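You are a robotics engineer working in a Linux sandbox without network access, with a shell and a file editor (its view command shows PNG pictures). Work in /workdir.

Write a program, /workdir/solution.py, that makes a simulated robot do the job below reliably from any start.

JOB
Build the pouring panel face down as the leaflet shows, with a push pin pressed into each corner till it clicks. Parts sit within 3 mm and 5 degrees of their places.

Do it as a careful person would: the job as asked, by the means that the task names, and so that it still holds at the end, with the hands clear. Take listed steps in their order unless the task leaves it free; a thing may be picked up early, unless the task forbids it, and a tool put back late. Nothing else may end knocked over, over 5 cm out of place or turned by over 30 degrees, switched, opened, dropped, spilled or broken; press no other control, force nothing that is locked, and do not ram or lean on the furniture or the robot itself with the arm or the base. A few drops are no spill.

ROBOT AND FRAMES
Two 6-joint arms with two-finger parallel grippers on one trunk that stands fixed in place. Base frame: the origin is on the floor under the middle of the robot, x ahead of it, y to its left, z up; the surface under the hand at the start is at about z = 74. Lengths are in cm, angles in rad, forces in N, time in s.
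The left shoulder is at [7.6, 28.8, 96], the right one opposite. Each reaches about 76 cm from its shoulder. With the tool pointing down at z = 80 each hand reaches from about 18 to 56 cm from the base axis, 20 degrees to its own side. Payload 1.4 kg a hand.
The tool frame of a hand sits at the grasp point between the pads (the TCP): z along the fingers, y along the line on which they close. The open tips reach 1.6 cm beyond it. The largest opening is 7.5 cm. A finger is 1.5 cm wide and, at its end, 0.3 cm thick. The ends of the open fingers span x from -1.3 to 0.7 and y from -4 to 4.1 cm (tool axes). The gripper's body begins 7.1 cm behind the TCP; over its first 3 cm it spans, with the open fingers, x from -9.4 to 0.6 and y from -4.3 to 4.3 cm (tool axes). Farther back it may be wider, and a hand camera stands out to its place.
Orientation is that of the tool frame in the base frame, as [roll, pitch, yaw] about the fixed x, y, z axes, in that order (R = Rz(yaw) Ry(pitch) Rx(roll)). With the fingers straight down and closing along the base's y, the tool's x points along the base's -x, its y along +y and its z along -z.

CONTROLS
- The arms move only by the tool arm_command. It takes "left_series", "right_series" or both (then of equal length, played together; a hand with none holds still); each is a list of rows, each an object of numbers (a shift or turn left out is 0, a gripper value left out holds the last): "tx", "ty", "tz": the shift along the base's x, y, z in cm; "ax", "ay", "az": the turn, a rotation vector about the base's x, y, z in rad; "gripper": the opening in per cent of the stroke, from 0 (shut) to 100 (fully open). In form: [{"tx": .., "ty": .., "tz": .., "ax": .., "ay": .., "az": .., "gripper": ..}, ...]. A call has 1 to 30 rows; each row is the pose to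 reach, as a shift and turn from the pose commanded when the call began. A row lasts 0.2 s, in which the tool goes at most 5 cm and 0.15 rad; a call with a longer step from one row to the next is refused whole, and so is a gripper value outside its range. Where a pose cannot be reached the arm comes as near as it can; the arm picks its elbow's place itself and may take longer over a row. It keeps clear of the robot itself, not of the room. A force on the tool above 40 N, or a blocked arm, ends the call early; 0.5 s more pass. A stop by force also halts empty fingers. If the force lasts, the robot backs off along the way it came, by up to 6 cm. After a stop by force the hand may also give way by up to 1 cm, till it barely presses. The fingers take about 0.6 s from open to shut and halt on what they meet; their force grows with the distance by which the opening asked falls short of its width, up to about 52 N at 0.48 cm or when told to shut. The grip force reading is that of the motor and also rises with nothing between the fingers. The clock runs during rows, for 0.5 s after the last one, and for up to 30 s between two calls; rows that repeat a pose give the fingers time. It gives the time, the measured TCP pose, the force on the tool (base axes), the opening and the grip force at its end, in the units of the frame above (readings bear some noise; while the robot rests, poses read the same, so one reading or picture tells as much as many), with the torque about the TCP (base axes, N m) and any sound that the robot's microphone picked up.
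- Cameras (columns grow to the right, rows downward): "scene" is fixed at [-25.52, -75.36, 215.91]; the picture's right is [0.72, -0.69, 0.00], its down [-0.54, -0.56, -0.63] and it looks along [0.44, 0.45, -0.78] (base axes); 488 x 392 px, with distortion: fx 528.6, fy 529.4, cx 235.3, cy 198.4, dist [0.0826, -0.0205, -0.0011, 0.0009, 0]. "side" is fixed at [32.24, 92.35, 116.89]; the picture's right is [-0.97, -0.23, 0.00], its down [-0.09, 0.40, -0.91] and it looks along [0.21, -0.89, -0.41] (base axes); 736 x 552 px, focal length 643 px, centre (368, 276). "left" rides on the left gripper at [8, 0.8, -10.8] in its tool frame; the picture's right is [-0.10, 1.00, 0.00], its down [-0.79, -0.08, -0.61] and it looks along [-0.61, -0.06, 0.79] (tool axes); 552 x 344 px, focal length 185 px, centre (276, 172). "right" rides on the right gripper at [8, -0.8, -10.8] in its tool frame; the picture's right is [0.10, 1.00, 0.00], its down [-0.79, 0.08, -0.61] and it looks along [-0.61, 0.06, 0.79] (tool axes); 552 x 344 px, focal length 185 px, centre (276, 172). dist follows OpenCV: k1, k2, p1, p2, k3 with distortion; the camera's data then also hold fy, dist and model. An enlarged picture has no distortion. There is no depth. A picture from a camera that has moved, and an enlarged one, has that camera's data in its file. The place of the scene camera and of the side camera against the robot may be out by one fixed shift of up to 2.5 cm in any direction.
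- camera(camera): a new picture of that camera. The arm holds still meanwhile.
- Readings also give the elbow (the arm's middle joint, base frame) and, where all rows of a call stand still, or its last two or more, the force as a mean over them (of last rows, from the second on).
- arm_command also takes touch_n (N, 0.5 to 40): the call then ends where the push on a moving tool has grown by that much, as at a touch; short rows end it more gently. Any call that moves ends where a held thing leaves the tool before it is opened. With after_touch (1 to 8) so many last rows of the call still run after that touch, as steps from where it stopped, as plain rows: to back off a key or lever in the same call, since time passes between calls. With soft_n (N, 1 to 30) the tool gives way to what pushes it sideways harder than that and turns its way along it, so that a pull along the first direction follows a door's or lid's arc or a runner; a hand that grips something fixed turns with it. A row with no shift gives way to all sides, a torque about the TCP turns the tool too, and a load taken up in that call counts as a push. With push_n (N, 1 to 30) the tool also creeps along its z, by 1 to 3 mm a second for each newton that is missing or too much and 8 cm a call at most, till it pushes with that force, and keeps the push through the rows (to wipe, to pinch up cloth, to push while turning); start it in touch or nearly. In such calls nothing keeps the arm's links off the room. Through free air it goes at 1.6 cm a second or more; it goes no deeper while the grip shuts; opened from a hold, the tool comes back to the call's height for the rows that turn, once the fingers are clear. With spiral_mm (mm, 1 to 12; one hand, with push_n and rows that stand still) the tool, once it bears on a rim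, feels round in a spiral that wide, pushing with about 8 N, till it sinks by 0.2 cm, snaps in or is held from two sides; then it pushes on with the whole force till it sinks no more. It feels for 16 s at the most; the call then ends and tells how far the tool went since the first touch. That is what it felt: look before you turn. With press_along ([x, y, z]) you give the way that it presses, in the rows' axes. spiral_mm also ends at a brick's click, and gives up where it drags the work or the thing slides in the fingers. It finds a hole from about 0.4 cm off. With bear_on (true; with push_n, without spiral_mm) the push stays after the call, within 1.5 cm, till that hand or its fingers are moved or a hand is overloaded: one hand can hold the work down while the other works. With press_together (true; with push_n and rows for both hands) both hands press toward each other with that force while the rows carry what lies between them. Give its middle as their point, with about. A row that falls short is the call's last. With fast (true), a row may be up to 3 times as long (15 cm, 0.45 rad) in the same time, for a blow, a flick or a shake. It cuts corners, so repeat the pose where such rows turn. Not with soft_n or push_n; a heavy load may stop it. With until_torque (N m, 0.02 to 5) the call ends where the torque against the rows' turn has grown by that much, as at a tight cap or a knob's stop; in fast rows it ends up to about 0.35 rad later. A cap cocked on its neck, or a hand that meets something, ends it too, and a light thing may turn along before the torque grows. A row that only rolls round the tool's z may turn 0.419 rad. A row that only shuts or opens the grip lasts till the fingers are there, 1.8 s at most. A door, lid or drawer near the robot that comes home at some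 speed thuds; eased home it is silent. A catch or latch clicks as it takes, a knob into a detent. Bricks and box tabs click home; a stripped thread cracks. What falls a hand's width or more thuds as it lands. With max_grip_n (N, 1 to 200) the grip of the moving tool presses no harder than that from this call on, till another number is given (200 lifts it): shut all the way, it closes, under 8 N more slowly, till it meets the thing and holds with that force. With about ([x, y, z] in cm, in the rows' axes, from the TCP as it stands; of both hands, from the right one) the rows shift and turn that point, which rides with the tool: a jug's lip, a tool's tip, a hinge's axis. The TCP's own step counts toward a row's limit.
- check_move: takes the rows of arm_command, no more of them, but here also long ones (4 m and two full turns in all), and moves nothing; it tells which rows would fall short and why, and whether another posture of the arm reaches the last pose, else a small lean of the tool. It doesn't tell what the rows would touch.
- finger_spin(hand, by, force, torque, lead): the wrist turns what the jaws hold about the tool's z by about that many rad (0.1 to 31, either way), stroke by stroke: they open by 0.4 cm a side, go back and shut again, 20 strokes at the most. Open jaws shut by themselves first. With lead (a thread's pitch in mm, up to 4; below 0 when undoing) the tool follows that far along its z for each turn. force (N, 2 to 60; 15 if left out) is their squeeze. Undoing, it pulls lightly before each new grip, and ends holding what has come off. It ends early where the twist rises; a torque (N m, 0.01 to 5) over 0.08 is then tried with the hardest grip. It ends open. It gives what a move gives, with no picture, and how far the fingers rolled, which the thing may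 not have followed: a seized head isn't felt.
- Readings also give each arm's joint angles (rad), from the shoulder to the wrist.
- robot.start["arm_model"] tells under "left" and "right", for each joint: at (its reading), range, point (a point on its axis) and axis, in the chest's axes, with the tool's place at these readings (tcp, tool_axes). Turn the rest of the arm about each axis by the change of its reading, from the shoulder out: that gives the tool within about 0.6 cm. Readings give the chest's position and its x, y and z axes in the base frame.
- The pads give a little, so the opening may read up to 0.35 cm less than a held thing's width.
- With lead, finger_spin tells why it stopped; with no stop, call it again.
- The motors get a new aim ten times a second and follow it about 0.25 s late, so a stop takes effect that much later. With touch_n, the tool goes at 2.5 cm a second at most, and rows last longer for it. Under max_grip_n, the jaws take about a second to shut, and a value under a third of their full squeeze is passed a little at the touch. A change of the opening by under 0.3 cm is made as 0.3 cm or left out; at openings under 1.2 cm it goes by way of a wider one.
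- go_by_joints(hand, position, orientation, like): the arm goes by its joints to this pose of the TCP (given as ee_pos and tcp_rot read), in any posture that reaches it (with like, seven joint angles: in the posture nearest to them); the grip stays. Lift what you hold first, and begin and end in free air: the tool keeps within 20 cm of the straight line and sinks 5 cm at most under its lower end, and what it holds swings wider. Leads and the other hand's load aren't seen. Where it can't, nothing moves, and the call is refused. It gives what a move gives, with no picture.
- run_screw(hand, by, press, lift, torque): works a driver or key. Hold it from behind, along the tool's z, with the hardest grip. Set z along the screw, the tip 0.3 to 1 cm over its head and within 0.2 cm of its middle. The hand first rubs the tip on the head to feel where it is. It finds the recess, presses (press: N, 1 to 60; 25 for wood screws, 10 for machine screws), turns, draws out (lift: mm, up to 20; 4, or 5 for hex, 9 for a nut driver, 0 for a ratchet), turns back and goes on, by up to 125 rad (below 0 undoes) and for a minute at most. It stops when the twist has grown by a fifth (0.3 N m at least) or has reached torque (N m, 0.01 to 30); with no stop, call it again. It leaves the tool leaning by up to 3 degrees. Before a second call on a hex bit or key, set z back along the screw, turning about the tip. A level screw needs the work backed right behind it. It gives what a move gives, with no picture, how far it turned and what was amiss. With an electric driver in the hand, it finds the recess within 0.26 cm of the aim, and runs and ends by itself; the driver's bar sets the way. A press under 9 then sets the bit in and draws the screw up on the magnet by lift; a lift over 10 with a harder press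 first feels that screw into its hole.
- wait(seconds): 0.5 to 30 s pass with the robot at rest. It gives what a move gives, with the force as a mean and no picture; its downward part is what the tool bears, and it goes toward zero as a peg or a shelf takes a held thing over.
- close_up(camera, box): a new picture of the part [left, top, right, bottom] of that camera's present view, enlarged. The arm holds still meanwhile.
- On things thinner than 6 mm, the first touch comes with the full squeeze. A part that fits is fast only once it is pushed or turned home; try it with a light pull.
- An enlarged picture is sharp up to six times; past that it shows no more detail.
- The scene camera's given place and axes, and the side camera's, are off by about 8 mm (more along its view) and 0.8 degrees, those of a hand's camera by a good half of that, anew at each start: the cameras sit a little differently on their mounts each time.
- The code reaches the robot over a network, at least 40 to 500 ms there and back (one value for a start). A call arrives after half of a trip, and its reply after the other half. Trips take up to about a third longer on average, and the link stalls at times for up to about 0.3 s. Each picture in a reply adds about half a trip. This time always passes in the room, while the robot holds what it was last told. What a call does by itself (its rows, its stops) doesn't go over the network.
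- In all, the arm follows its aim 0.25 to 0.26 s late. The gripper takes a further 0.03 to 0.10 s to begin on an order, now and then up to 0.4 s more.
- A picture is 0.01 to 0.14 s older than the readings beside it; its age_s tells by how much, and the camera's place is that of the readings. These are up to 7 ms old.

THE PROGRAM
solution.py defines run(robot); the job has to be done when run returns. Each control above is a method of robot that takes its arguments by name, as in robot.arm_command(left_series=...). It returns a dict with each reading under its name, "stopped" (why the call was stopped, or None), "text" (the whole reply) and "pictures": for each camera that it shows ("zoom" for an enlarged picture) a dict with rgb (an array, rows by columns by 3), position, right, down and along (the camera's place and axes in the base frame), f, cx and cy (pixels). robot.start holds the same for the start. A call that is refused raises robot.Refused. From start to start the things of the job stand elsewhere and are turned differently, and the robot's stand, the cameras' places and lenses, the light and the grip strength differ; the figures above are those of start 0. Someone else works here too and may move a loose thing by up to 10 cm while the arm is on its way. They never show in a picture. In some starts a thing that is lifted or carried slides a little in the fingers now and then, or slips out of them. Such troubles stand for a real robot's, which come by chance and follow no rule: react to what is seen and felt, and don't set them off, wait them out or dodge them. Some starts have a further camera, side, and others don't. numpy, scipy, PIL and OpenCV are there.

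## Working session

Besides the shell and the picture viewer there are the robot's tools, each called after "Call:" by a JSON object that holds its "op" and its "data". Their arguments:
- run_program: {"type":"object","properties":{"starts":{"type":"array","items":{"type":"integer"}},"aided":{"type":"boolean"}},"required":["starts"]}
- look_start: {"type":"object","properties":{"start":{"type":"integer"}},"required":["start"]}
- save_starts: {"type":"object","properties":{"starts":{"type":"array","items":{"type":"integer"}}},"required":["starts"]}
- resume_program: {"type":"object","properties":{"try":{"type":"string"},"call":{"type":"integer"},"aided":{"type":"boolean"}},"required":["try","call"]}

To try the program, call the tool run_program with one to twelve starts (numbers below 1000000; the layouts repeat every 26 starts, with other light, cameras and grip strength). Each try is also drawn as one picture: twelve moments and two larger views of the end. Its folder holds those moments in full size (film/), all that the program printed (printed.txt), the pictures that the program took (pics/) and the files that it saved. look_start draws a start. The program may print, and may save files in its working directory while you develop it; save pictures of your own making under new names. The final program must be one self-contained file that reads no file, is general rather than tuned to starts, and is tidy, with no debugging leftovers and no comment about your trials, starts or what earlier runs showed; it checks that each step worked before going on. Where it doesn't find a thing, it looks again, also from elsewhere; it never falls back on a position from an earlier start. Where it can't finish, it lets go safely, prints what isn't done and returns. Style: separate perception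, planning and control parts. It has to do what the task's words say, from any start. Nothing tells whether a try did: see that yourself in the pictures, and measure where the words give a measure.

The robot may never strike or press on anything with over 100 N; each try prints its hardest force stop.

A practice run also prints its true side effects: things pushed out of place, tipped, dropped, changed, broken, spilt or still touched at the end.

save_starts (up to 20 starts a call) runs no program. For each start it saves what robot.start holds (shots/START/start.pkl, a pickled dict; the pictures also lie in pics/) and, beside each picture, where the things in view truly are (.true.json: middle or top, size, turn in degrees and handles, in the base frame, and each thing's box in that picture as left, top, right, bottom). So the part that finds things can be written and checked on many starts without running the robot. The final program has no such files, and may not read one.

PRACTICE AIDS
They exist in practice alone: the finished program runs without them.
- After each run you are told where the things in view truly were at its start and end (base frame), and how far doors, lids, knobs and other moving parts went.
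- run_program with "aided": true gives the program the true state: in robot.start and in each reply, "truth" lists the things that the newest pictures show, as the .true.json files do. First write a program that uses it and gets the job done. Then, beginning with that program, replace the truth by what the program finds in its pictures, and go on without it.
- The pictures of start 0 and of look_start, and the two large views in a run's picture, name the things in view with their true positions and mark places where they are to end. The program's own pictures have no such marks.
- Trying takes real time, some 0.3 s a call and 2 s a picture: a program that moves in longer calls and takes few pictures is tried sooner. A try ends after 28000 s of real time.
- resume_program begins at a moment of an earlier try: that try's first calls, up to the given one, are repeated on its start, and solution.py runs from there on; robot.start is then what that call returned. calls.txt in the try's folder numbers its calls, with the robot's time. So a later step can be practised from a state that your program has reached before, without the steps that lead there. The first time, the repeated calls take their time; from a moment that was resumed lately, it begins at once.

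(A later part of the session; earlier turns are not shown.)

```bash
cd /workdir && cat src/f_plan.py | sed -n 1,420p
```

```text
# ================================================================= planning

# By how much an arm may go back, to its left and up as it leaves a place and before it comes to the next.
DETOURS = ((), (0, 0, 4), (0, 0, 8), (6, 0, 8), (-6, 0, 10), (2, 6, 4), (2, -6, 4), (12, 0, 12), (0, 0, 18),
           (16, 0, 18), (24, 0, 14))


def strain(arm, q):
    """How awkward each set of joint angles is; infinite where the arm can't take it."""
    low, high = np.maximum(arm.low, (-1.9, -0.6, 0.46, -9, -9, -9)), np.minimum(arm.high, (1.9, 9, 2.7, 9, 9, 9))
    room = np.minimum(q - low, high - q)
    outstretched = soft(q[..., 2], 0.66, 0.52)
    return np.where(room.min(-1) > 0.06, (soft(room, 0.35, 0) ** 2).sum(-1) + outstretched, np.inf)


def outline(hand, gap=None):
    """Points all over the hand and its load, in the tool frame."""
    points = hand_shape(round(hand.gap if gap is None else gap, 1), hand.arm.side).skin
    return points if hand.load is None else np.vstack([points, carry(hand.load.local, hand.load.shape.skin)])


def route(scene, hand, goal, gap=None):
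    """Joint angles to pass through on a clear way to the goal, or None."""
    arm, points = hand.arm, outline(hand, gap)

    def room(tool):
        return scene.clearance(carry(tool, points), hand.load)

    def drawn_back(q, back, aside, up):
        pose = arm.frames(q)[-1]
        out = unit((pose[:3, 3] - arm.root) * (1, 1, 0))
        return arm.bounded(arm.solve(shifted(pose, up * UP + aside * np.cross(UP, out) - back * out)))

    def clear(path):
        tools = arm.tool(np.vstack([np.linspace(a, b, 60) for a, b in zip(path, path[1:])]))
        steps = step_between(tools[:-1], tools[1:])
        gone = np.r_[0, np.cumsum(norm(steps[:, :3]) + 15 * norm(steps[:, 3:]))]
        margins = np.minimum(1.3, np.minimum(first + 0.3 * gone, last + 0.3 * (gone[-1] - gone)) - 0.6)
        samples = np.random.default_rng(0).permutation(np.unique(gone // 1.5, return_index=True)[1])
        return all(room(tools[k]) > margins[k] for k in samples)

    first, last = room(arm.tool(hand.q)), room(arm.tool(goal))
    for detour in DETOURS:
        path = [hand.q, drawn_back(hand.q, *detour), drawn_back(goal, *detour), goal] if detour else [hand.q, goal]
        if clear(path):
            return path[1:]
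    return None


class Lookouts:
    """Poses all over one arm's range from which its camera can look at the table."""

    def __init__(self, hand):
        self.hand = hand
        draw = functools.partial(np.random.default_rng(0).uniform, size=4000)
        heading, out = hand.arm.side * draw(-0.8, 1.3), draw(20, 56)
        at = np.c_[hand.arm.root[:2] + out[:, None] * np.c_[np.cos(heading), np.sin(heading)], draw(82, 110)]
        tools = tool_pose(at, heading + draw(-2, 2), draw(-38, 55) * DEG) @ make_pose(rot_x(draw(-0.25, 0.25)))
        q = hand.arm.solve(tools)
        lowest = carry(tools, np.vstack(hand_shape(FULL_GAP, hand.arm.side).corners))[..., 2].min(1)
        self.q = q[(strain(hand.arm, q) < 0.6) & (lowest > TABLE_Z + 5.5)]

    def sight(self, points):
        """How well each point is seen from each lookout, from 0 to 1."""
        lens = View(self.hand.lens, self.hand.camera())
        free = lens.cover(self.hand.in_view(lens.camera), 6) == 0
        free[:8] = free[-8:] = free[:, :8] = free[:, -8:] = False
        cameras = self.hand.arm.tool(self.q) @ self.hand.arm.mount()
        local = carry(inverse(cameras), points)
        pixels = local[..., :2] / np.maximum(local[..., 2:], 1e-3) * lens.focal + lens.centre
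        column, row = np.moveaxis(np.clip(pixels, 0, lens.size - 1).astype(int), -1, 0)
        far = norm(local)
        steep = (cameras[:, None, 2, 3] - points[:, 2]) / far
        return free[row, column] * soft(steep, 0.42, 0.72) * soft(far, 75, 42)

    def close_sight(self, body):
        """How well a body is seen as a whole from each lookout away from the present one; the nearer the better."""
        arm = self.hand.arm
        far = norm((arm.tool(self.q) @ arm.mount())[:, :3, 3] - body.middle)
        return self.sight(body.corners()).min(1) * self.elsewhere(0.25) / np.maximum(far, 20)

    def elsewhere(self, by):
        """Which lookouts differ from where the arm stands by more than that in some joint."""
        return np.abs(self.q - self.hand.q).max(1) > by

    def best(self, scene, merit):
        """The best lookout that the arm has a clear way to: its index and that way."""
        points = outline(self.hand)
        for k in np.argsort(-merit)[:np.sum(merit > 0)]:
            if scene.clearance(carry(self.hand.arm.tool(self.q[k]), points), self.hand.load) > 1.5:
                path = route(scene, self.hand, self.q[k])
                if path is not None:
                    return k, path
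        raise Trouble('there is no place to look from')


HOVER = 5.5
RELAY_COST = 2.5
EASY = 3.5      # the most that taking a part should cost
FAR = 57.0      # from an arm; a part beyond this is near the end of its reach
RUN_UP = 1.4    # from a rake to the part, as a stroke begins
HANDY_X = 42.0
PRESS_POINT = np.array([-0.1, 0, 0.42])
SETTING_FORCES = (2.5, 5.0, 0.0)
PRESS_FORCE = 26.0


# A tool pose in a part's frame, the part's width there, and the opening to come with. A final grasp will do for
# mounting the part, an exact one allows no leeway, and one with a tilt is for setting the part down at that tilt.
Grasp = collections.namedtuple('Grasp', 'pose width opening cost final exact tilt', defaults=(True, False, None))


def pads_on(point, yaw, lean, depth):
    """The tool pose whose pads hold a point, with the lowest corner of their tips that far below it."""
    rot = tool_pose((0, 0, 0), yaw, lean)[:3, :3]
    tip, inward = rot @ (0.14, 0, FINGER_TIP), rot @ (-0.2, 0, -0.98)
    lowest = min((rot @ (x, 0, FINGER_TIP))[2] for x in (0.73, -0.45))
    return make_pose(rot, point - tip - inward * (lowest + depth - tip[2]) / inward[2])


def bar_grasps(shape):
    """To mount a bar it is held near one end, so that the camera sees that end's hole and its dowel."""
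    hole = shape.bounds[1][0] - BAR_HALF_WIDTH
    places = {2.8: 0.1, 4.5: 0.1, 6: 0.0, 7.5: 0.6, hole: 0.1}     # from the hole, with their costs
    return [Grasp(flat_pose(0, 0, 0, flip) @ pads_on((along - hole, 0, 1.0), 0, lean * DEG, 0.7),
                  2 * BAR_HALF_WIDTH, 4.2, cost + (lean - 8) ** 2 / 2500, final=4 < along < 8)
            for flip in (0, np.pi) for along, cost in places.items() for lean in range(-25, 46, 10)]


def block_grasps():
    """The plate lies on the bars at the end, so to mount it the pads take it over its foot, and only just."""
    holds = [(side, 0.7, 0.35) for side in range(4)] + [(side, -1.9, 0.6) for side in range(2)]
    return [Grasp(pads_on((along * (1 - side % 2), along * (side % 2), 1.65), side * np.pi / 2, lean * DEG, depth),
                  2 * BLOCK_HALF, FULL_GAP, (lean - 5) ** 2 / 2500 + 0.5 * (along < 0), along > 0)
            for side, along, depth in holds for lean in range(-25, 46, 10)]


def pin_grasps():
    """A lying pin is taken by its head, with the tool leaning so far that it can then hold the pin upright.

    Where the fingers can't get at it from the sides, it is taken from end to end to be laid elsewhere; a little
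    off its axis, if it lies against something.
    """
    pin = lying_pin(0, 0, 0, 0)
    head, middle = carry(pin, PIN_HEAD), carry(pin, PIN.middle)
    final = {(0, -38): 0.1, (0, -35): 0.0, (0, -30): 0.2, (180, 45): 12.0}
    ways = {(yaw, lean): (lean - 5) ** 2 / 5000 for yaw in (0, 180) for lean in range(-25, 46, 10)} | final
    across = [Grasp(inverse(pin) @ pads_on(head, yaw * DEG, lean * DEG, 0.75), PIN_WIDTH, 3.5, cost,
                    final=(yaw, lean) in final)
              for (yaw, lean), cost in ways.items()]
    stances = [*itertools.product(range(-15, 46, 10), [0.0]), *itertools.product(range(5, 46, 10), (0.35, -0.4)),
               (35, 0.6), (45, 0.6)]
    lengthwise = [Grasp(inverse(pin) @ pads_on(middle + (0, side * ahead, 0), side * np.pi / 2, lean * DEG, 0.9),
                        PIN_HEIGHT + NEEDLE, 6.2, 1.5 + 4 * abs(ahead) + (lean - 5) ** 2 / 5000,
                        final=False, exact=True)
                  for side in (-1, 1) for lean, ahead in stances]
    return across + lengthwise


def bar_turns(shape):
    """A bar on its side or its back is rolled so far that it falls onto its next side when it is let go."""
    for roll, to, lift in ((90, 38, 0.2), (-90, -38, 0.2), (180, 118, 0.5), (180, 242, 0.5)):
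        rest, tilt = (rested(shape, rot_x(angle * DEG)) for angle in (roll, to))
        _, width, height = np.ptp(carry(rest, np.array(shape.bounds)), axis=0)
        for along, flip, lean in itertools.product((0, -3, 3), (0, np.pi), range(-15, 36, 10)):
            pose = inverse(rest) @ pads_on((along, 0, height - 0.45), flip, lean * DEG, 0.45)
            cost = (lean - 5) ** 2 / 2500 + abs(along) / 5
            yield rest[2, :3], Grasp(pose, width, width + 1.1, cost, False, True, raised(tilt, lift))


def block_turns():
    """A block on its back is taken by its foot and stood on its side, or first laid elsewhere as it is."""
    rest = rested(BLOCK, rot_x(np.pi))
    for foot, tilt, heading in (((1.22, 0.5, 0.45), rot_x(266 * DEG), 90), ((0.5, 1.22, 0.45), rot_y(94 * DEG), 0)):
        for flip, lean in itertools.product((0, 180), (-45, -40, -35, 0, 15, 30, 45, 50)):
            pose = inverse(rest) @ pads_on(carry(rest, foot), (heading + flip) * DEG, lean * DEG, 0.55)
            cost, put = (0.0, rested(BLOCK, tilt)) if abs(lean) > 30 else (5.0, rest)
            yield rest[2, :3], Grasp(pose, 3.15, 4.6, cost, False, True, put)


GRASPS = {LONG_BAR: bar_grasps(LONG_BAR), SHORT_BAR: bar_grasps(SHORT_BAR), BLOCK: block_grasps(), PIN: pin_grasps()}
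TURNS = {LONG_BAR: [*bar_turns(LONG_BAR)], SHORT_BAR: [*bar_turns(SHORT_BAR)], BLOCK: [*block_turns()], PIN: []}


def grasps_for(part):
    """The grasps for a part as it lies: those that turn it over if it needs that."""
    return [grasp for up, grasp in TURNS[part.shape] if up @ part.pose[2, :3] > 0.75] or GRASPS[part.shape]


# For each seat, in the panel's frame, the poses that are equally right there.
SEATS = {LONG_BAR: [flat_pose(x, 0, 0, np.array([-0.5, 0.5]) * np.pi) for x in DOWELS[:2, 0]],
         SHORT_BAR: [flat_pose(0, y, 0, np.array([0, np.pi])) for y in DOWELS[1:3, 1]],
         BLOCK: [flat_pose(*DOWELS[k], DOWEL_HEIGHT, np.array([np.pi + k * np.pi / 2])) @ make_pose(at=-BLOCK_HOLE)
                 for k in range(4)],
         PIN: [flat_pose(x, y, DOWEL_HEIGHT, np.arange(0, 360, 10) * DEG) for x, y in DOWELS]}


def free_seats(scene, shape):
    taken = [part.local[:3, 3] for part in scene.mounted(shape)]
    return [seat for seat in SEATS[shape] if all(norm(seat[0, :3, 3] - place) > 3 for place in taken)]


def backed(tool, by):
    """The tool pose drawn up by so much, within the plane of its pads."""
    across = tool[..., :3, 1]
    return shifted(tool, by * unit(UP - across * across[..., 2:]))


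def hand_fits(scene, arm, tool, opening, *ignored):
    """Whether the open hand is clear there and on its way down; the tips may come down to a surface."""
    skin = hand_shape(opening, arm.side).skin
    tips = skin[:, 2] > -1.25
    return all(scene.clearance(carry(backed(tool, up), skin[~tips]), *ignored) > 0.55
               and scene.clearance(carry(backed(tool, up + 0.55), skin[tips]), *ignored) > 0.25
               for up in (0, 1.5, 3.5))


def leeway(part):
    """Poses a little off a part's own, for which a grasp still takes it, and what they cost."""
    if part.shape is PIN and upright(part):
        roll, turn = grid(np.arange(0, 360, 15), (0, -9, 9))
        about, rot, cost, lift = PIN_HEAD, rot_z(roll * DEG) @ rot_x(turn * DEG), np.abs(turn) / 12, 0 * turn
    elif part.shape is PIN:
        roll, turn = grid((0, -7, 7, -14, 14, -20, 20), (0, -9, 9, -18, 18))
        about, rot = PIN_HEAD, rot_x(turn * DEG) @ rot_z(roll * DEG)
        cost, lift = (roll / 12) ** 2 + np.abs(turn) / 12, 0.024 * np.abs(roll)
    elif part.shape is BLOCK:
        turn = np.array([0, -8, 8, -15, 15])
        about, rot, cost, lift = np.zeros(3), rot_z(turn * DEG), np.abs(turn) / 12, 0 * turn
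    else:
        roll = np.array([0, -6, 6, -12, 12])
        about, rot, cost, lift = UP, rot_x(roll * DEG), np.abs(roll) / 10, 0.035 * np.abs(roll)
    return raised(part.pose @ make_pose(rot, about) @ make_pose(at=-about), lift), cost


def rake_poses(bar, grip, part, way):
    """Poses of a bar that is held at grip, with its other end low behind a part; and what each costs."""
    end = -np.sign(grip[0, 3])
    slopes, rolls = np.array([0, 6, 12, 18, 26, 34, 42]) * DEG, np.arange(-60, 61, 10) * DEG
    options = grid((-1, 1), slopes, rolls, (3.2, 2.3, 1.5, 0.7))
    side, slope, roll, beyond = np.compress(options[1] * options[3] < 1.7, options, axis=1)
    rot = rot_z(np.arctan2(way[1], way[0]) + side * np.pi / 2) @ rot_y(end * slope) @ rot_x(roll)
    behind = ((part.middle - part.corners()) @ way).max() + BAR_HALF_WIDTH + RUN_UP
    blade = np.outer(end * (bar.shape.bounds[1][0] - beyond), (1, 0, 0)) + UP
    poses = make_pose(rot, part.middle - behind * way) @ make_pose(at=-blade)
    lowest = carry(poses, np.vstack(bar.shape.corners))[..., 2].min(1)
    costs = 2 * slope + 1.5 * np.abs(roll) - 0.6 * beyond + 2.5 * (slope * beyond > 1.1)
    return raised(poses, TABLE_Z + 0.45 - lowest), costs


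Move = collections.namedtuple('Move', 'cost part hand grasp take put seat')
Stroke = collections.namedtuple('Stroke', 'cost move part start shift')


def by_cost(options):
    return sorted(filter(None, options), key=lambda option: option.cost)


def cheapest_of(options):
    return next(iter(by_cost(options)), None)


def lowest_of(costs, count):
    """The indices of up to so many of the lowest costs that are finite."""
    return [k for k in np.argsort(costs)[:count] if np.isfinite(costs[k])]


class Planner:
    """Finds the cheapest way for a part to a seat, laying it down to take it anew up to twice on the way."""

    def __init__(self, scene, hands):
        self.scene, self.hands = scene, hands
        self.failures = {hand: [] for hand in hands}     # tool poses

    @contextlib.contextmanager
    def attempt(self, hand, tool):
        """Remembers where a hand was working if the enclosed step fails."""
        self.failures[hand].append(tool)
        yield
        self.failures[hand].pop()

    def effort(self, hand, tools):
        """The strain of working at each tool pose and of coming to it; more where a step has failed before."""
        arm = hand.arm
        cost = np.maximum(*(strain(arm, arm.motors_for(backed(tools, by), rough=True)) for by in (0, HOVER)))
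        for failed in self.failures[hand]:
            cost += 2 * np.exp(-((tools - failed) ** 2 * (2, 2, 2, 0.1)).sum((-1, -2)))
        return cost

    def distance(self, places):
        """How far each place is from the nearer arm."""
        return np.min([norm((places - hand.arm.root)[..., :2]) for hand in self.hands], axis=0)

    def spots(self, part):
        """Frames with level room for a part all round: not before the panel, and on it only if the part is due."""
        scene, relief = self.scene, Relief(self.scene.without(part))
        x, y, yaw = np.random.default_rng(0).uniform((20, -55, 0), (62, 62, 2 * np.pi), (30000, 3)).T
        places = np.c_[x, y, relief.heights[relief.cells(np.c_[x, y, 0 * x])]]
        frames = flat_pose(*places.T, yaw)
        points = carry(frames @ level_pose(part.shape), part.shape.skin[::7])
        cells, berth = relief.cells(points), 1.2 if part.shape in BARS else 1.8
        level = relief.around(berth)[cells].max(1) - relief.around(berth, cv2.erode)[cells].min(1) < 0.1
        hull = ConvexHull(scene.extent).equations
        on_table = (places[:, 2] < TABLE_Z + 0.05) & ((places[:, :2] @ hull[:, :2].T + hull[:, 2]).max(1) < -2.5)
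        on_panel = (np.abs(places[:, 2] - PANEL_Z) < 0.1) & (part.shape is scene.due() and part.pose[2, 2] > -0.5)
        x, y, _ = np.moveaxis(carry(inverse(scene.panel.pose), points), -1, 0)
        before = ((x < -PANEL_HALF[0]) & (np.abs(y) < PANEL_HALF[1] + 2)).any(1)
        return frames[level & (on_table | on_panel) & ~before & (self.distance(places) < FAR - 2)][:2500]

    def plan(self, part, seats, relays):
        """The first move of the cheapest way with one of these numbers of relays, or None."""
        scene, held = self.scene, part.base in self.hands
        if (part.base.grasp if held else grasps_for(part)[0]).tilt is not None:
            return self.set_down(part)
        pairs = [(hand, grasp) for hand in self.hands for grasp in GRASPS[part.shape]]
        starts, start_cost = leeway(part)
        if held:
            pairs.append((part.base, self.present_grasp(part)))
            starts, start_cost = starts[:1], start_cost[:1]
        seats = np.vstack(seats)
        goals = scene.panel.pose @ seats
        poses = np.vstack([starts, goals] + ([self.spots(part) @ level_pose(part.shape)] if any(relays) else []))
        begin, end, spots = np.split(np.arange(len(poses)), np.cumsum([len(starts), len(goals)]))
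        cost = np.array([self.effort(hand, poses @ grasp.pose) + grasp.cost / 2 for hand, grasp in pairs])
        cost[:, begin] += start_cost
        cost[np.ix_([grasp.exact for _, grasp in pairs], begin[1:])] = np.inf
        cost[:, end] += 0.1 * (PANEL_HALF[0] - (goals - scene.panel.pose)[:, 0, 3])
        cost[:, spots] += 0.004 * norm(poses[spots, :2, 3] - scene.panel.pose[:2, 3])
        cost[np.ix_([not grasp.final for _, grasp in pairs], end)] = np.inf
        if held:
            cost[:, 0] = np.r_[np.full(len(pairs) - 1, np.inf), 0]
        checked = {(len(pairs) - 1, 0)} if held else set()
        for _ in range(1500):
            total, chain = self.cheapest(cost, begin, end, spots, relays)
            if not np.isfinite(total):
                return None
            for pair, pose in [step for step in chain if step not in checked]:
                hand, grasp = pairs[pair]
                if not hand_fits(scene, hand.arm, poses[pose] @ grasp.pose, grasp.opening, part):
                    cost[pair, pose] = np.inf
                    break
                checked.add((pair, pose))
            else:
                (pair, first), (_, second) = chain[:2]
                hand, grasp = pairs[pair]
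                seat = seats[second - len(starts)] if len(chain) == 2 else None
                return Move(total, part, hand, grasp, poses[first] @ grasp.pose, poses[second], seat)
        return None

    @staticmethod
    def present_grasp(part):
        """How a part is held; it still does for mounting if it is much like one of the grasps for that."""
        pose, planned = inverse(part.local), part.base.grasp
        steps = step_between(pose, np.array([grasp.pose for grasp in GRASPS[part.shape] if grasp.final]))
        final = planned.final and np.any((norm(steps[:, :3]) < 1.3) & (norm(steps[:, 3:]) < 0.45))
        return planned._replace(pose=pose, cost=0.0, final=final)

    @staticmethod
    def cheapest(cost, begin, end, spots, relays):
        """The cheapest chain of (pair, pose) through the table of costs, and its total."""
        arrive, leave, between = cost[:, begin].min(1), cost[:, end].min(1), cost[:, spots]
        layers, totals = [], [arrive + leave]
        for _ in range(max(relays) if len(spots) else 0):
            laid = arrive[:, None] + between
            taken = laid.min(0) + RELAY_COST + between
            layers.append((laid, taken))
            arrive = taken.min(1)
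            totals.append(arrive + leave)
        totals = np.where(np.isin(range(len(totals)), relays)[:, None], totals, np.inf)
        count, pair = np.unravel_index(totals.argmin(), totals.shape)
        chain = [(pair, end[cost[pair, end].argmin()])]
        for laid, taken in reversed(layers[:count]):
            spot = taken[pair].argmin()
            chain.append((pair, spots[spot]))
            pair = laid[:, spot].argmin()
            chain.append((pair, spots[spot]))
        chain.append((pair, begin[cost[pair, begin].argmin()]))
        return totals.min(), chain[::-1]

    def next_move(self, parts, seats, direct=True):
        """The cheapest first move of any of these parts; with direct, a cheap one without relays will do."""
        for relays in ([0], [0, 1, 2]) if direct else ([1, 2],):
            move = cheapest_of(self.plan(part, seats, relays) for part in parts)
            if any(relays) or (move and move.cost < 2 * RELAY_COST):
                return move

    def set_down(self, part):
        """The easiest move that lays a part down anywhere, tilted as its grasp asks or else as it is held; or None."""
        spots, moves, options = self.spots(part), self.holds(part), []
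        if part.base in self.hands:
            as_held = raised(rested(part.shape, rot_z(-yaw_of(part.pose)) @ part.pose[:3, :3]), 0.5)
            moves.append(moves[0]._replace(cost=20.0, grasp=moves[0].grasp._replace(tilt=as_held)))
        for move in moves:
            poses = spots @ (level_pose(part.shape) if move.grasp.tilt is None else move.grasp.tilt)
            costs = move.cost + self.effort(move.hand, poses @ move.grasp.pose)
            costs += 0.01 * norm(poses[:, :3, 3] - part.middle)
            options += [move._replace(cost=costs[k], put=poses[k]) for k in lowest_of(costs, 80)]
        for move in by_cost(options):
            if hand_fits(self.scene, move.hand.arm, move.put @ move.grasp.pose, move.grasp.opening, part):
                return move
        return None

    def press_pose(self, pin, busy):
        """The hand and the tool pose to press a standing pin home: pads on its head, tips over its flange."""
        yaw, lean = grid(np.arange(0, 360, 10) * DEG, np.arange(0, 36, 5) * DEG)
        tools = tool_pose(pin.pose[:3, 3] + 1.85 * UP, yaw, lean) @ make_pose(at=-PRESS_POINT)
        options = []
        for hand in self.hands:
            costs = self.effort(hand, tools) + lean + 0.7 * (hand is not busy)
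            for k in np.flatnonzero(np.isfinite(costs)):
                q = hand.arm.motors_for(tools[k])
                lag = hand.arm.lag_for(q, -PRESS_FORCE * UP, PRESS_POINT)
                options.append((costs[k] + strain(hand.arm, q + lag) + 40 * lag[3:] @ lag[3:], hand, tools[k]))
        for cost, hand, tool in sorted(options, key=lambda option: option[0]):
            if np.isfinite(cost) and hand_fits(self.scene, hand.arm, tool, 4.0, pin):
                return hand, tool
        raise Trouble('no hand can press a pin')
```

```bash
cd /workdir && ls runs | awk -F_ '{print $1}' | sort | uniq -c | tail -22 | tr '\n' ' '; echo; cat tmp/pin.py; grep -h "TROUBLE" runs/0[5-7]*/log.txt | sed 's/^[^T]*TROUBLE/TROUBLE/' | cut -c1-70 | sort | uniq -c | sort -rn | head -30; ls runs/0[5-7]*/log.txt | wc -l; grep -A28 -m1 " press" runs/070_start242/log.txt | cut -c1-170
```

```text
      4 051       1 052       8 053      12 054       1 055       1 056       1 057       1 058       1 059       1 060       1 061       1 062      12 063       1 064       1 065       1 066      12 067       1 068       1 069      12 070      12 071       1 replay 
import sys,glob,re,numpy as np
rows=[]
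def vec(l): return np.array(eval(re.search(r'\[\[.*?\]\]',l).group(0))[0])
for pre in sys.argv[1:]:
  for f in sorted(glob.glob(f'/workdir/runs/{pre}*/log.txt')):
    cur=None
    for l in open(f):
        w=l.split()
        if len(w)<2 or not w[0].isdigit(): continue
        if w[1] in('mount','pick','lay','look') or (w[1]=='TROUBLE'):
            if cur and w[1]=='TROUBLE': cur['t']+=' !'+w[0]; continue
            if cur: rows.append(cur)
            cur=None
        if w[1]=='mount' and w[2]=='push': cur=dict(t='',id=f"{f.split('/')[-2][:3]}_{f.split('/')[-2][9:]} {w[0]}",z=[],seen=None)
        elif cur and w[1]=='seen': cur['seen']=vec(l)
        elif cur and w[1]=='inspect':
            v=vec(l); tl=np.array([float(x) for x in re.search(r'tilt \[(.*)\]',l).group(1).split()]); cur['z'].append(v[2]); cur['t']+=f' i{w[2][1:]}:{v[2]:.2f}/{np.hypot(*tl)*57:.0f}'
        elif cur and w[1]=='grip' and w[3]!='of': v=[float(x) for x in re.search(r'\[(.*)\]',l).group(1).split()]; cur['t']+=f' g{w[2]}({np.hypot(*v[:2]):.2f},{v[2]:.2f})'
        elif cur and w[1] in('left','right'): cur['t']+=f' L{w[-1]}'
        elif cur and w[1]=='!': cur['t']+=' S' if 'snap' in l else ' ?'
    if cur: rows.append(cur)
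print(len(rows))
z=np.array([r['z'][0] for r in rows if r['z']]); print(np.histogram(z,np.arange(0.6,1.3,0.05))[0])
for r in rows:
    if '!' in r['t'] or r['t'].count(' g')!=2 or (r['z'] and r['z'][0]>0.97): s=r['seen']; print(r['id'],f'{np.hypot(*s[:2]):.2f},{s[2]:.2f}' if s is not None else '',r['t'].replace('0.','.'))
     22 TROUBLE there is no way for a push pin
     14 TROUBLE a push pin is not where it was
      8 TROUBLE a push pin is not to be seen on its seat
      7 TROUBLE a short bar is not where it was
      7 TROUBLE a corner block is not where it was
      4 TROUBLE a long bar is not where it was
      3 TROUBLE the right arm was stopped: stopped in row 8 (right hand): the 
      2 TROUBLE the push pin is not to be seen in the fingers
      2 TROUBLE the left arm was stopped: stopped in row 8 (left hand): the he
      2 TROUBLE the left arm was stopped: stopped in row 7 (left hand): the he
      2 TROUBLE the fingers have not got the pin to press it
      2 TROUBLE the corner block does not go on its dowel
      2 TROUBLE a push pin does not sit right
      1 TROUBLE the short bar does not go on its dowel
      1 TROUBLE the right camera does not make out the panel
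      1 TROUBLE the right arm was stopped: stopped in row 7 (right hand): the 
      1 TROUBLE the right arm was stopped: stopped in row 5 (right hand): the 
      1 TROUBLE the right arm was stopped: stopped in row 10 (right hand): the
      1 TROUBLE the right arm was stopped: out of reach
      1 TROUBLE the right arm does not get where it should
      1 TROUBLE the push pin does not go on its dowel
      1 TROUBLE the panel is not to be seen
      1 TROUBLE the long bar does not go on its dowel
      1 TROUBLE the left arm was stopped: stopped in row 8 (left hand): the ar
      1 TROUBLE the left arm was stopped: stopped in row 6 (left hand): the he
      1 TROUBLE the left arm was stopped: stopped in row 2 (left hand): the fo
      1 TROUBLE the left arm was stopped: out of reach
      1 TROUBLE a short bar is not to be seen on its seat
69
 595 press
 595   left q [0.13 0.91 1.2  0.91 1.6  0.14] lean 5
 599   inspect 0.81 all 0.82 off [[0.04, -0.05, 0.74]] tilt [-0.02  0.  ]
 611   grip 1.82 [ 0.13 -0.06  0.99]
 612    push 4 [ 0.12 -0.02  0.68] [2.6, -0.1, 6.9]
 613    push 8 [ 0.07 -0.02  0.45] [-2.7, 0.5, 9.9]
 617   grip 1.79 [ 0.07 -0.    0.6 ]
 618    push 4 [ 0.07 -0.04  0.5 ] [1.9, -0.8, 7.4]
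 619    push 9 [ 0.05 -0.03  0.4 ] [2.5, -0.2, 10.6]
 620    push 13 [ 0.04 -0.01  0.28] [1.4, -1.2, 14.9]
 621    ! snap | None
 621    push 17 [ 0.01 -0.04 -0.24] [-1.1, 0.6, 16.9]
 626   inspect 0.74 all 0.80 off [[-0.07, -0.02, -0.02]] tilt [-0.   -0.01]
 626 pick push pin right cost 0.2 from [ 46. -35.  75.] to [52.  1. 77.] relay False q [ 0.73  0.75  1.86 -0.41  2.05  0.36]
 629   confirm 1.02 moved [-0.19  0.38 -0.11  0.    0.    0.  ]
 631   confirm 0.97 moved [-0.02  0.01 -0.02  0.01  0.   -0.  ]
 641   grip 1.85 of 2.0 miss [-0.05 -0.01 -0.04] z [ 0.14 -0.53 -0.84] y [-0.97 -0.26 -0.  ]
 643   load 0.77/0.77/0.77 all 0.77 gap 1.85 slip [-0.03  0.01  0.11 -0.01 -0.01  0.01] 
 643 mount push pin right cost 0.2 from [ 46. -35.  80.] to [52.  1. 77.] relay False q [ 0.73  0.76  1.85 -0.39  2.06  0.35]
 646   load 0.71/0.74 all 0.76 gap 1.85 slip [-0.05  0.01  0.09  0.01  0.01 -0.01] panel [-0.13 -0.21  0.03]
 646   seen [[-0.19, -0.46, 4.54]]
 649   load 0.75/0.76 all 0.79 gap 1.85 slip [-0.06  0.01  0.11  0.    0.   -0.01] panel [ 0.02 -0.04 -0.07]
 649   seen [[0.05, 0.07, 2.17]]
 652   entry [[0.07, 0.03, 1.54]] joint 1 way [-0.28 -0.24 -1.  ] aside [ 0. -0.  0.]
 656   plunged [[0.13, 0.07, 0.94]]
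 657   down [[0.2, -0.03, 0.91]]
 658   load 0.71/0.73 all 0.74 gap 1.85 slip [-0.04  0.01  0.08  0.    0.   -0.01] panel [ 0.04 -0.09 -0.04]
 658   seen [[0.19, 0.11, 0.94]]
 661   set [[0.2, 0.15, 0.99]]
```

```bash
cd /workdir && cat dev/build.py dev/exp_job.py; ls dev; ls runs/replay | head
```

```text
import glob,sys,re
src=''.join(open(f).read() for f in sorted(glob.glob('/workdir/src/*.py')))
open('/workdir/dev/sol.py','w').write(src+'\n\ndef DEBUG(*args):\n    pass\n')
if len(sys.argv)>1:
    if sys.argv[1]=='final': open('/workdir/solution.py','w').write(re.sub(r'(?m)^ *DEBUG\(.*\n','',src))
    else: open('/workdir/solution.py','w').write(f'import os; os.environ["OMP_NUM_THREADS"]=os.environ["OPENBLAS_NUM_THREADS"]="1"\nimport sys; sys.path.insert(0,"/workdir/dev")\nfrom {sys.argv[1]} import run\n')
"""the job with logs, pictures and checkpoints"""
from xp import *
import traceback,zlib,io,os
SHAPES={s.name:s for s in (PANEL,MAT_SHAPE,LONG_BAR,SHORT_BAR,BLOCK,PIN,RACK,LEAFLET,STAND)}
GR=[g for s in PARTS for g in GRASPS[s]]
class Proxy:
    def __init__(s,r): s.r=r; s.start=r.start; s.n=0; s.Refused=r.Refused; s.clock=0
    def __getattr__(s,k):
        def f(**a):
            s.n+=1; out=getattr(s.r,k)(**a); s.clock=out.get('clock',s.clock)
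            pickle.dump((s.n,k,{**out,'pictures':{n:{**p,'rgb':None} for n,p in out.get('pictures',{}).items()}}),open('replies.pkl','ab'))
            if out.get('heard') or out.get('stopped'): log(f"   ! {out.get('heard')} | {out.get('stopped')}")
            return out
        return f
class P(pickle.Pickler):
    def persistent_id(s,o):
        if isinstance(o,Proxy): return 'robot'
        if o is R.Refused: return 'refused'
        if isinstance(o,Shape) and SHAPES.get(o.name) is o: return o.name
def load_state(path,robot=None):
    class U(pickle.Unpickler):
        def persistent_load(s,k): return robot if k=='robot' else (robot.Refused if robot else OSError) if k=='refused' else SHAPES[k] if isinstance(k,str) else GR[min(k,len(GR)-1)]
    job=U(io.BytesIO(zlib.decompress(open(path,'rb').read()))).load(); job.refused=robot.Refused if robot else OSError; return job
R=None; N=[0]; TR=[]
def log(t):
    open('log.txt','a').write(f'{R.n:4d} {t}\n'.replace('\n ',' '))
    if t.startswith('TROUBLE'): TR.append(f'{R.n}:{t[8:40]}')
def pic(view,fitted,things,label):
    os.makedirs('v',exist_ok=True); show(view,fitted,things,f'{R.n} {label}'); N[0]+=1; cv2.imwrite(f'v/{R.n:04d}_{N[0]:03d}.jpg',IMS.pop(),[1,92])
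def dbg(tag,*a):
    if tag=='log': log(a[0])
    elif tag=='view': pic(*a)
    elif tag=='audit':
        sc,fit=a; open('audit.txt','a').write(''.join(f'{R.n} {t.shape.name[:3]} {len(fit.views)} {fit.support(t)[0]:.2f} {fit.trust@(fit.owner==fit.fitted.index(t)):.0f} {norm(t.middle-fit.views[0].camera.pose[:3,3]):.0f}\n' for t in sc.assembly()))
    elif tag=='sight': pic(*a[:3],f'sight {a[3]:.2f}')
    elif tag=='match': pic(a[0],a[1],list(a[2])+list(a[1]),' '.join(f'{n[:2]}{s:.2f}' for n,s in a[3]))
    elif tag=='stage':
        hand,st,what=a; IMS.clear(); side(R,st.part.middle+st.shift/2,13,'scene',f'{R.n} {what}'); os.makedirs('v',exist_ok=True); cv2.imwrite(f'v/{R.n:04d}_s.jpg',IMS.pop())
        ends=carry(hand.load.pose,mating_points(hand.load.shape)); goal=carry(shifted(st.start,st.shift*(what!='touch')),mating_points(hand.load.shape)); log(f'  {what} miss {(ends-goal).round(1).tolist()}')
    elif tag=='step':
        os.makedirs('st',exist_ok=True); b=io.BytesIO(); P(b).dump(a[0]); open(f'st/{R.n}.pkl','wb').write(zlib.compress(b.getvalue(),1))
        if len(TR)>=MAXTR: raise KeyboardInterrupt
sol.DEBUG=dbg; sol.print=lambda *a:None; MAXTR=int(open('/workdir/dev/maxtr.txt').read())
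def run(robot):
    global R
    R=Proxy(robot); t0=time.time(); job=None
    try:
        if robot.start['clock']>0:
            path=open('/workdir/dev/resume.txt').read().strip(); job=load_state(path,R); R.n=int(os.path.basename(path)[:-4])
        else: pickle.dump(robot.start,open('start.pkl','wb')); job=Job(R)
        job.build(); job.leave()
    except KeyboardInterrupt: pass
    except Exception: log(traceback.format_exc()); print(traceback.format_exc()[-300:])
    print('LEFT',job and job.left_to_do(),'real',round(time.time()-t0),'troubles',TR)
__pycache__
big.py
build.py
calfull.py
dims.py
ed.py
errmodel.py
exp_blk.py
exp_body.py
exp_cal.py
exp_dims.py
exp_drag.py
exp_drop.py
exp_fric.py
exp_job.py
exp_one.py
exp_osc.py
exp_p4.py
exp_pin.py
exp_pin2.py
exp_pin3.py
exp_port.py
exp_press.py
exp_rec.py
exp_servo.py
fitcal.py
insp.py
jobsim.py
k0.py
layouts.py
lg.sh
maxtr.txt
mont.py
nsteps.txt
offs.txt
plansim.py
plansim2.py
plot.py
recs.py
replay.py
resume.txt
sol.py
stats.py
viz.py
vm.py
vv.py
xp.py
log.txt
replies.pkl
st
```

```bash
cd /workdir && python3 tmp/pin.py 054 063 067 070 | cut -c1-220; grep -l "have not got the pin to press" runs/0[4-7]*/log.txt
```

```text
198
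[ 6  2  1 12 43 71 40 11  1  0  0  0  0]
054_208 830 0.09,0.94  i.71:.92/1 L25 i.82:.94/0 g1.86(.12,.91) g1.83(.13,.71) g1.83(.14,.61) S i.79:.01/1
054_208 947 0.12,0.95  i.73:.91/1 L10 i.79:.93/2 g.0(.30,1.18) !987 L15 i.00:.73/4 i.21:1.41/18 !991 i.00:.18/2 i.00:.16/2 !996
054_210 900 0.11,1.93  !920
054_210 1051 0.10,0.86  i.42:.82/1 i.41:.80/1 !1073 i.68:.02/2 L10 i.73:.84/2 g1.78(.11,.93) g1.78(.08,.53) S i.76:.14/2
054_210 1130 0.38,1.23  !1227
054_212 700 0.07,0.98  i.72:.99/8 L10 i.81:.96/8 g1.8(.06,.81) g1.8(.09,.72) S i.81:.13/2
054_213 719 0.06,1.05  i.76:1.02/1 L10 i.75:.96/1 g2.06(.03,.76) g1.78(.06,.58) S i.76:-.04/1
054_213 837 0.18,0.88  i.45:.90/1 i.50:.89/1 !859 i.80:-.03/1 L10 i.82:.90/1 g1.82(.04,.84) g1.82(.06,.55) S i.81:.06/1
054_215 646 0.08,0.72  i.41:.46/7 i.49:.50/4 !697 i.43:.05/3 i.79:-.17/8 !701
054_215 945 0.04,0.98  i.78:.99/1 L5 i.85:.92/0 g1.82(.11,.74) g1.78(.05,.60) S i.79:.06/2
054_216 682 0.17,0.96  i.74:.97/1 L20 i.82:.93/1 g1.88(.12,.82) g1.86(.05,.73) g1.83(.10,.63) S i.84:.01/1
054_216 770 0.18,0.98  i.63:.98/2 L5 i.79:.81/2 g1.78(.10,.81) g1.78(.01,.59) S i.78:-.08/2
054_217 759 0.05,0.95  i.75:.92/1 L15 i.77:.90/1 g1.82(.10,.83) g1.86(.20,.65) g1.79(.09,.63) S i.78:-.02/0
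054_217 855 0.17,0.99  i.78:.98/1 L25 i.85:1.02/1 g1.82(.03,.86) g.0(.21,1.08) !913 L30 i.00:.90/4 i.00:.84/3 !917 i.00:-.17/4 i.00:.08/2 !920
054_218 689 0.17,0.96  i.81:.99/0 L20 i.81:.98/1 g2.14(.08,.68) g1.82(.08,.86) S i.82:-.02/1
054_218 844 0.02,0.99  i.74:.99/8 L10 i.86:1.00/8 g1.76(.05,.81) g1.76(.00,.56) S i.83:.09/2
054_219 543 0.02,0.97  i.63:.92/1 L10 i.80:.87/1 g1.85(.05,.83) g1.88(.09,.70) g1.82(.11,.81) g1.82(.04,.46) S i.76:.01/1
063_221 944 0.18,0.97  i.79:.92/7 L20 i.83:.90/7 g1.89(.05,.73) g1.89(.09,.66) g1.87(.23,.50) g1.8(.27,.58) S i.83:.04/2
063_222 808 0.14,0.88  ? !825
063_225 808 0.07,0.94  i.66:.83/1 L20 i.81:.76/1 g1.86(.05,.74) g1.89(.06,.55) g1.84(.23,.55) S i.79:-.03/2
063_225 896 0.12,0.96  i.58:.87/1 L25 i.82:.87/1 g1.81(.06,1.01) g1.89(.08,.75) g1.86(.21,.70) S i.82:.07/2
063_225 1001 0.15,0.91  i.62:.86/2 L10 i.80:.87/3 g1.81(.06,.94) g1.81(.07,.66) S i.79:.05/2 !1055
063_227 1050 0.06,0.95  i.73:.87/1 L15 i.83:.84/1 g1.82(.06,.79) g1.8(.04,.60) S i.85:-.03/1 !1102
063_230 805 0.13,0.99  i.53:.55/3 L25 i.82:.63/1 g1.86(.32,.72) g1.82(.13,.79) g1.86(.13,.60) S i.78:.04/2
063_230 923 0.12,0.93  !944
063_230 994 0.03,0.90  i.73:.86/4 L5 i.85:.82/3 g1.82(.06,.77) g1.79(.07,.60) S i.81:.09/2 !1094
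063_231 877 0.11,0.99  !897
067_232 751 0.11,0.87  i.75:.84/1 L10 i.79:.80/1 g1.84(.12,.68) g1.87(.05,.55) g2.12(.08,.42) S i.75:-.02/1
067_233 785 0.08,0.97  i.75:.89/2 L30 i.76:.89/1 g1.72(.20,.85) g1.72(.34,.69) g2.03(.12,.63) g1.8(.17,.55) S i.70:.01/1
067_234 730 0.08,0.94  i.72:.89/2 L20 i.81:.89/1 g1.87(.06,.80) g1.87(.22,.73) g1.83(.08,.70) S i.80:.03/2
067_234 864 0.15,0.94  i.76:1.00/2 L25 i.83:.99/2 g1.78(.14,.96) g1.8(.09,.74) S i.83:.01/1
067_237 659 0.09,0.98  i.77:.95/1 L25 i.82:.96/1 g2.19(.07,.74) g1.88(.10,.66) g1.86(.09,.76) g1.86(.17,.65) S i.84:-.02/1
067_237 861 0.10,0.95  i.76:.85/1 L10 i.80:.87/1 g1.82(.10,.78) g2.07(.23,.44) g1.81(.19,.64) S i.83:.08/1
067_238 672 0.14,0.92  i.76:.90/2 L20 i.72:.83/2 g2.13(.11,.62) g1.85(.13,.55) g1.85(.13,.65) S i.80:-.02/1
067_238 765 0.20,1.51  !808
067_239 615 0.09,0.98  i.76:.93/1 L15 i.80:.96/0 g1.86(.07,.79) g2.18(.02,.40) g1.82(.14,.68) S i.83:.11/1
067_239 711 0.06,0.89  i.82:.83/2 L10 i.81:.84/2 g1.82(.06,.71) g1.79(.06,.59) g1.82(.13,.57) S i.81:.03/1
067_251 995 0.24,0.64  i.54:.11/5 L10 i.40:.20/6 i.75:-.05/1 !1025
070_242 790 0.13,0.89  i.56:.88/1 L10 i.49:.78/1 i.49:.74/1 !822 i.78:.05/1 L10 i.70:.83/1 g1.76(.06,.72) g1.76(.03,.46) S i.74:.05/2
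070_243 986 0.18,0.92  i.57:.90/3 L10 i.66:.86/2 g1.78(.14,.75) g1.81(.21,.68) g1.82(.14,.55) S i.65:.10/2
070_250 648 0.08,0.89  i.79:.82/1 L10 i.78:.82/1 g1.83(.07,.81) g2.09(.17,.52) g2.11(.21,.45) S i.75:.04/2
070_277 920 0.07,0.98  i.65:.85/1 L20 i.81:.81/1 g1.87(.05,.87) g1.89(.13,.80) g1.87(.16,.66) g1.83(.12,.63) S i.78:-.06/2
070_279 941 0.22,0.96  i.77:.89/1 L25 i.86:.83/1 g1.85(.13,.88) g1.89(.16,.74) g1.89(.22,.61) S i.87:-.06/2
070_303 1075 0.14,0.99  i.71:.88/3 L15 i.77:1.03/1 g1.82(.09,.88) g1.86(.11,.60) g1.84(.20,.61) S i.79:.12/1
runs/054_start208/log.txt
runs/054_start217/log.txt
```

```bash
cd /workdir && cat > tmp/push.py <<'E'
import sys,glob,re,numpy as np
rows=[]
def v(l,k=0): return np.array([float(x) for x in re.findall(r'\[(.*?)\]',l)[k].replace(',',' ').split()])
for pre in sys.argv[1:]:
  for f in sorted(glob.glob(f'/workdir/runs/{pre}*/log.txt')):
    cur=None
    for l in open(f):
        w=l.split()
        if len(w)<2 or not w[0].isdigit(): continue
        if w[1]=='press': cur=dict(id=f.split('/')[-2]+' '+w[0],att=[]); rows.append(cur)
        elif w[1] in('pick','mount','lay'): cur=None
        elif cur and w[1] in('left','right') and w[2]=='q': cur['q']=v(l); cur['lean']=int(w[-1]); cur['hand']=w[1]
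        elif cur and w[1]=='grip': cur['att'].append(dict(gap=float(w[2]),miss=v(l),p=[]))
        elif cur and w[1]=='push': cur['att'][-1]['p'].append((float(w[2]),v(l),v(l,1)))
print(len(rows))
import collections
print(collections.Counter(len(r['att']) for r in rows), collections.Counter(r.get('lean') for r in rows))
R=[r for r in rows if r['att'] and r['att'][0]['p']]
m=np.array([[np.hypot(*r['att'][0]['miss'][:2]),np.hypot(*r['att'][0]['p'][-1][1][:2]),r['att'][0]['p'][-1][1][2],r['q'][2],r['lean'],r['att'][0]['gap']] for r in R])
print(np.percentile(m,[0,5,25,50,75,95,100],axis=0).round(2))
for r in sorted(R,key=lambda r:r['q'][2])[:25]:
    print(r['id'],r['q'],r['lean'],' | '.join(f"g{a['gap']} "+' '.join(f'{p[0]:.0f}:{np.hypot(*p[1][:2]):.2f},{p[1][2]:.2f}' for p in a['p']) for a in r['att']).replace('0.','.'))
E
python3 tmp/push.py 054 063 067 070 | cut -c1-240
```

```text
194
Counter({2: 167, 3: 17, 4: 5, 0: 4, 1: 1}) Counter({10: 79, 5: 44, 20: 25, 15: 23, 25: 19, 30: 4})
[[ 0.00e+00  0.00e+00 -1.10e-01  7.60e-01  5.00e+00  1.72e+00]
 [ 2.00e-02  3.00e-02  1.80e-01  8.40e-01  5.00e+00  1.76e+00]
 [ 4.00e-02  6.00e-02  3.50e-01  9.10e-01  1.00e+01  1.78e+00]
 [ 6.00e-02  9.00e-02  4.50e-01  1.22e+00  1.00e+01  1.81e+00]
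 [ 1.00e-01  1.40e-01  5.30e-01  1.84e+00  1.50e+01  1.83e+00]
 [ 1.50e-01  2.20e-01  6.30e-01  2.26e+00  2.50e+01  2.15e+00]
 [ 3.20e-01  4.30e-01  6.90e-01  2.44e+00  3.00e+01  2.27e+00]]
054_start217 966 [0.53 1.16 0.76 0.9  1.94 0.78] 30 g1.79 4:.01,.81 8:.09,.46 | g1.79 4:.08,.53 9:.14,.42 13:.18,.23 17:.28,-.30
054_start218 715 [0.57 1.13 0.78 0.85 1.58 0.08] 20 g2.14 4:.11,.29 8:.16,.04 | g1.82 4:.08,.69 9:.18,.51 13:.21,.27 17:.28,-.25
054_start211 704 [0.45 1.13 0.8  0.85 1.56 0.13] 20 g2.27 4:.08,.21 8:.15,-.11 | g2.02 4:.09,.41 9:.11,.25 13:.21,.05 17:.35,-.14 22:.23,-.56
054_start216 702 [0.58 1.11 0.82 0.9  1.57 0.09] 20 g1.88 4:.20,.61 8:.28,.51 | g1.86 4:.11,.58 9:.15,.48 13:.23,.38 17:.29,.28 22:.24,.17 26:.24,.01 | g1.83 4:.12,.54 9:.15,.44 13:.21,.29 17:.24,-.22
063_start220 810 [0.44 1.1  0.84 0.81 1.5  0.03] 20 g1.8 4:.09,.63 8:.05,.41 | g1.8 4:.06,.53 9:.09,.37 13:.17,.17 17:.33,-.02 22:.24,-.45
063_start228 834 [0.48 1.13 0.84 0.75 1.79 0.4 ] 30 g2.09 4:.03,.65 8:.13,.27 | g1.8 4:.10,.65 9:.13,.54 13:.21,.39 17:.23,-.09
063_start229 577 [ 0.49  1.1   0.84  0.88  1.59 -0.02] 20 g2.22 4:.16,.48 8:.19,.28 | g2.08 4:.12,.33 9:.21,.25 13:.26,.06 17:.35,-.45
063_start230 841 [0.46 1.11 0.84 0.73 1.6  0.04] 25 g1.86 4:.39,.41 8:.43,.29 | g1.82 4:.22,.41 9:.25,.27 13:.29,.12 17:.28,.02 22:.22,-.08 | g1.86 4:.13,.31 9:.20,.16 13:.23,-.02 17:.24,-.46
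070_start243 838 [0.47 1.11 0.84 0.78 1.6  0.08] 25 g2.26 4:.22,.25 8:.29,-.06 | g2.06 4:.07,.34 9:.12,.24 13:.24,.02 17:.24,-.46
070_start248 970 [ 0.47  1.11  0.84  0.88  1.52 -0.06] 20 g1.81 4:.04,.59 8:.08,.44 | g1.84 4:.05,.54 9:.12,.44 13:.16,.27 17:.23,-.22
054_start217 890 [0.47 1.11 0.85 0.78 1.59 0.08] 25 g1.82 4:.03,.76 8:.11,.67 | g.0 
067_start233 808 [0.54 1.12 0.85 0.72 1.71 0.28] 30 g1.72 4:.15,.72 8:.12,.62 | g1.72 4:.23,.62 9:.16,.50 13:.12,.37 17:.14,.33 22:.16,.29 | g2.03 4:.18,.54 9:.16,.43 13:.25,.33 17:.21,.22 22:.13,.11 | g1.8 4:.07,.48 9:.15,.36 13:.22,.26 17
067_start253 840 [0.49 1.1  0.85 0.79 1.83 0.63] 25 g1.81 4:.08,.64 8:.12,.44 | g1.8 4:.08,.55 9:.08,.40 13:.14,.20 17:.20,-.36
070_start242 665 [0.59 1.09 0.85 0.88 1.57 0.1 ] 20 g1.82 4:.05,.51 8:.07,.35 | g1.82 4:.04,.44 9:.11,.35 13:.13,.19 17:.27,-.31
070_start247 751 [0.5  1.1  0.85 0.85 1.85 0.78] 25 g1.76 4:.02,.70 8:.05,.36 | g2.11 4:.15,.11 9:.18,-.03 13:.34,-.29 17:.37,-.83
063_start222 860 [0.46 1.11 0.86 0.77 1.59 0.09] 25 g2.21 4:.07,.33 8:.13,.15 | g2.11 4:.10,.39 9:.19,.26 13:.23,.08 17:.28,-.41
063_start227 869 [0.47 1.09 0.86 0.71 1.68 0.27] 25 g1.8 4:.10,.57 8:.03,.38 | g1.78 4:.06,.45 9:.08,.28 13:.22,.06 17:.15,-.44
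063_start231 1304 [ 0.96  1.08  0.86  0.92  1.54 -0.02] 15 g1.77 4:.07,.72 8:.08,.55 | g1.77 4:.09,.64 9:.05,.52 13:.06,.30 17:.10,.13 22:.08,-.30
067_start235 609 [ 0.38  1.09  0.86  0.92  1.36 -0.76] 20 g2.16 4:.03,.26 8:.07,.06 | g2.09 4:.09,.32 9:.13,.19 13:.22,-.00 17:.38,-.59
067_start238 698 [0.59 1.09 0.86 0.85 1.57 0.05] 20 g2.13 4:.06,.37 8:.05,.17 | g1.85 4:.21,.42 9:.28,.31 13:.30,.22 17:.37,.11 22:.36,.03 26:.22,-.06 | g1.85 4:.09,.55 9:.14,.43 13:.16,.32 17:.31,-.19
070_start279 969 [0.49 1.09 0.86 0.78 1.83 0.63] 25 g1.85 4:.19,.63 8:.28,.47 | g1.89 4:.19,.58 9:.26,.41 13:.34,.22 17:.34,.08 22:.25,-.04 | g1.89 4:.17,.47 9:.23,.29 13:.40,.04 17:.33,-.15 22:.23,-.55
054_start208 852 [0.5  1.09 0.87 0.79 1.78 0.61] 25 g1.86 4:.24,.60 8:.25,.45 | g1.83 4:.09,.51 9:.05,.37 13:.15,.13 17:.10,-.02 22:.04,-.10 | g1.83 4:.14,.43 9:.23,.27 13:.29,.10 17:.33,-.49
054_start212 651 [0.59 1.09 0.87 0.84 1.57 0.05] 20 g1.77 4:.11,.63 8:.04,.40 | g1.8 4:.07,.45 9:.04,.35 13:.04,.25 17:.10,-.23
063_start221 969 [ 0.45  1.08  0.87  0.8   1.44 -0.26] 20 g1.89 4:.01,.55 8:.05,.36 | g1.89 4:.03,.47 9:.06,.32 13:.18,.08 17:.23,-.06 22:.14,-.17 | g1.87 4:.12,.34 9:.18,.18 13:.24,.01 17:.36,-.13 22:.22,-.22 26:.18,-.34 | g1.8 4:.19,.44 9
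063_start231 1157 [ 0.4   1.08  0.87  0.91  1.54 -0.06] 15 g1.8 4:.09,.59 8:.12,.48 | g1.82 4:.07,.66 9:.07,.52 13:.07,.31 17:.11,.15 22:.17,-.41
```

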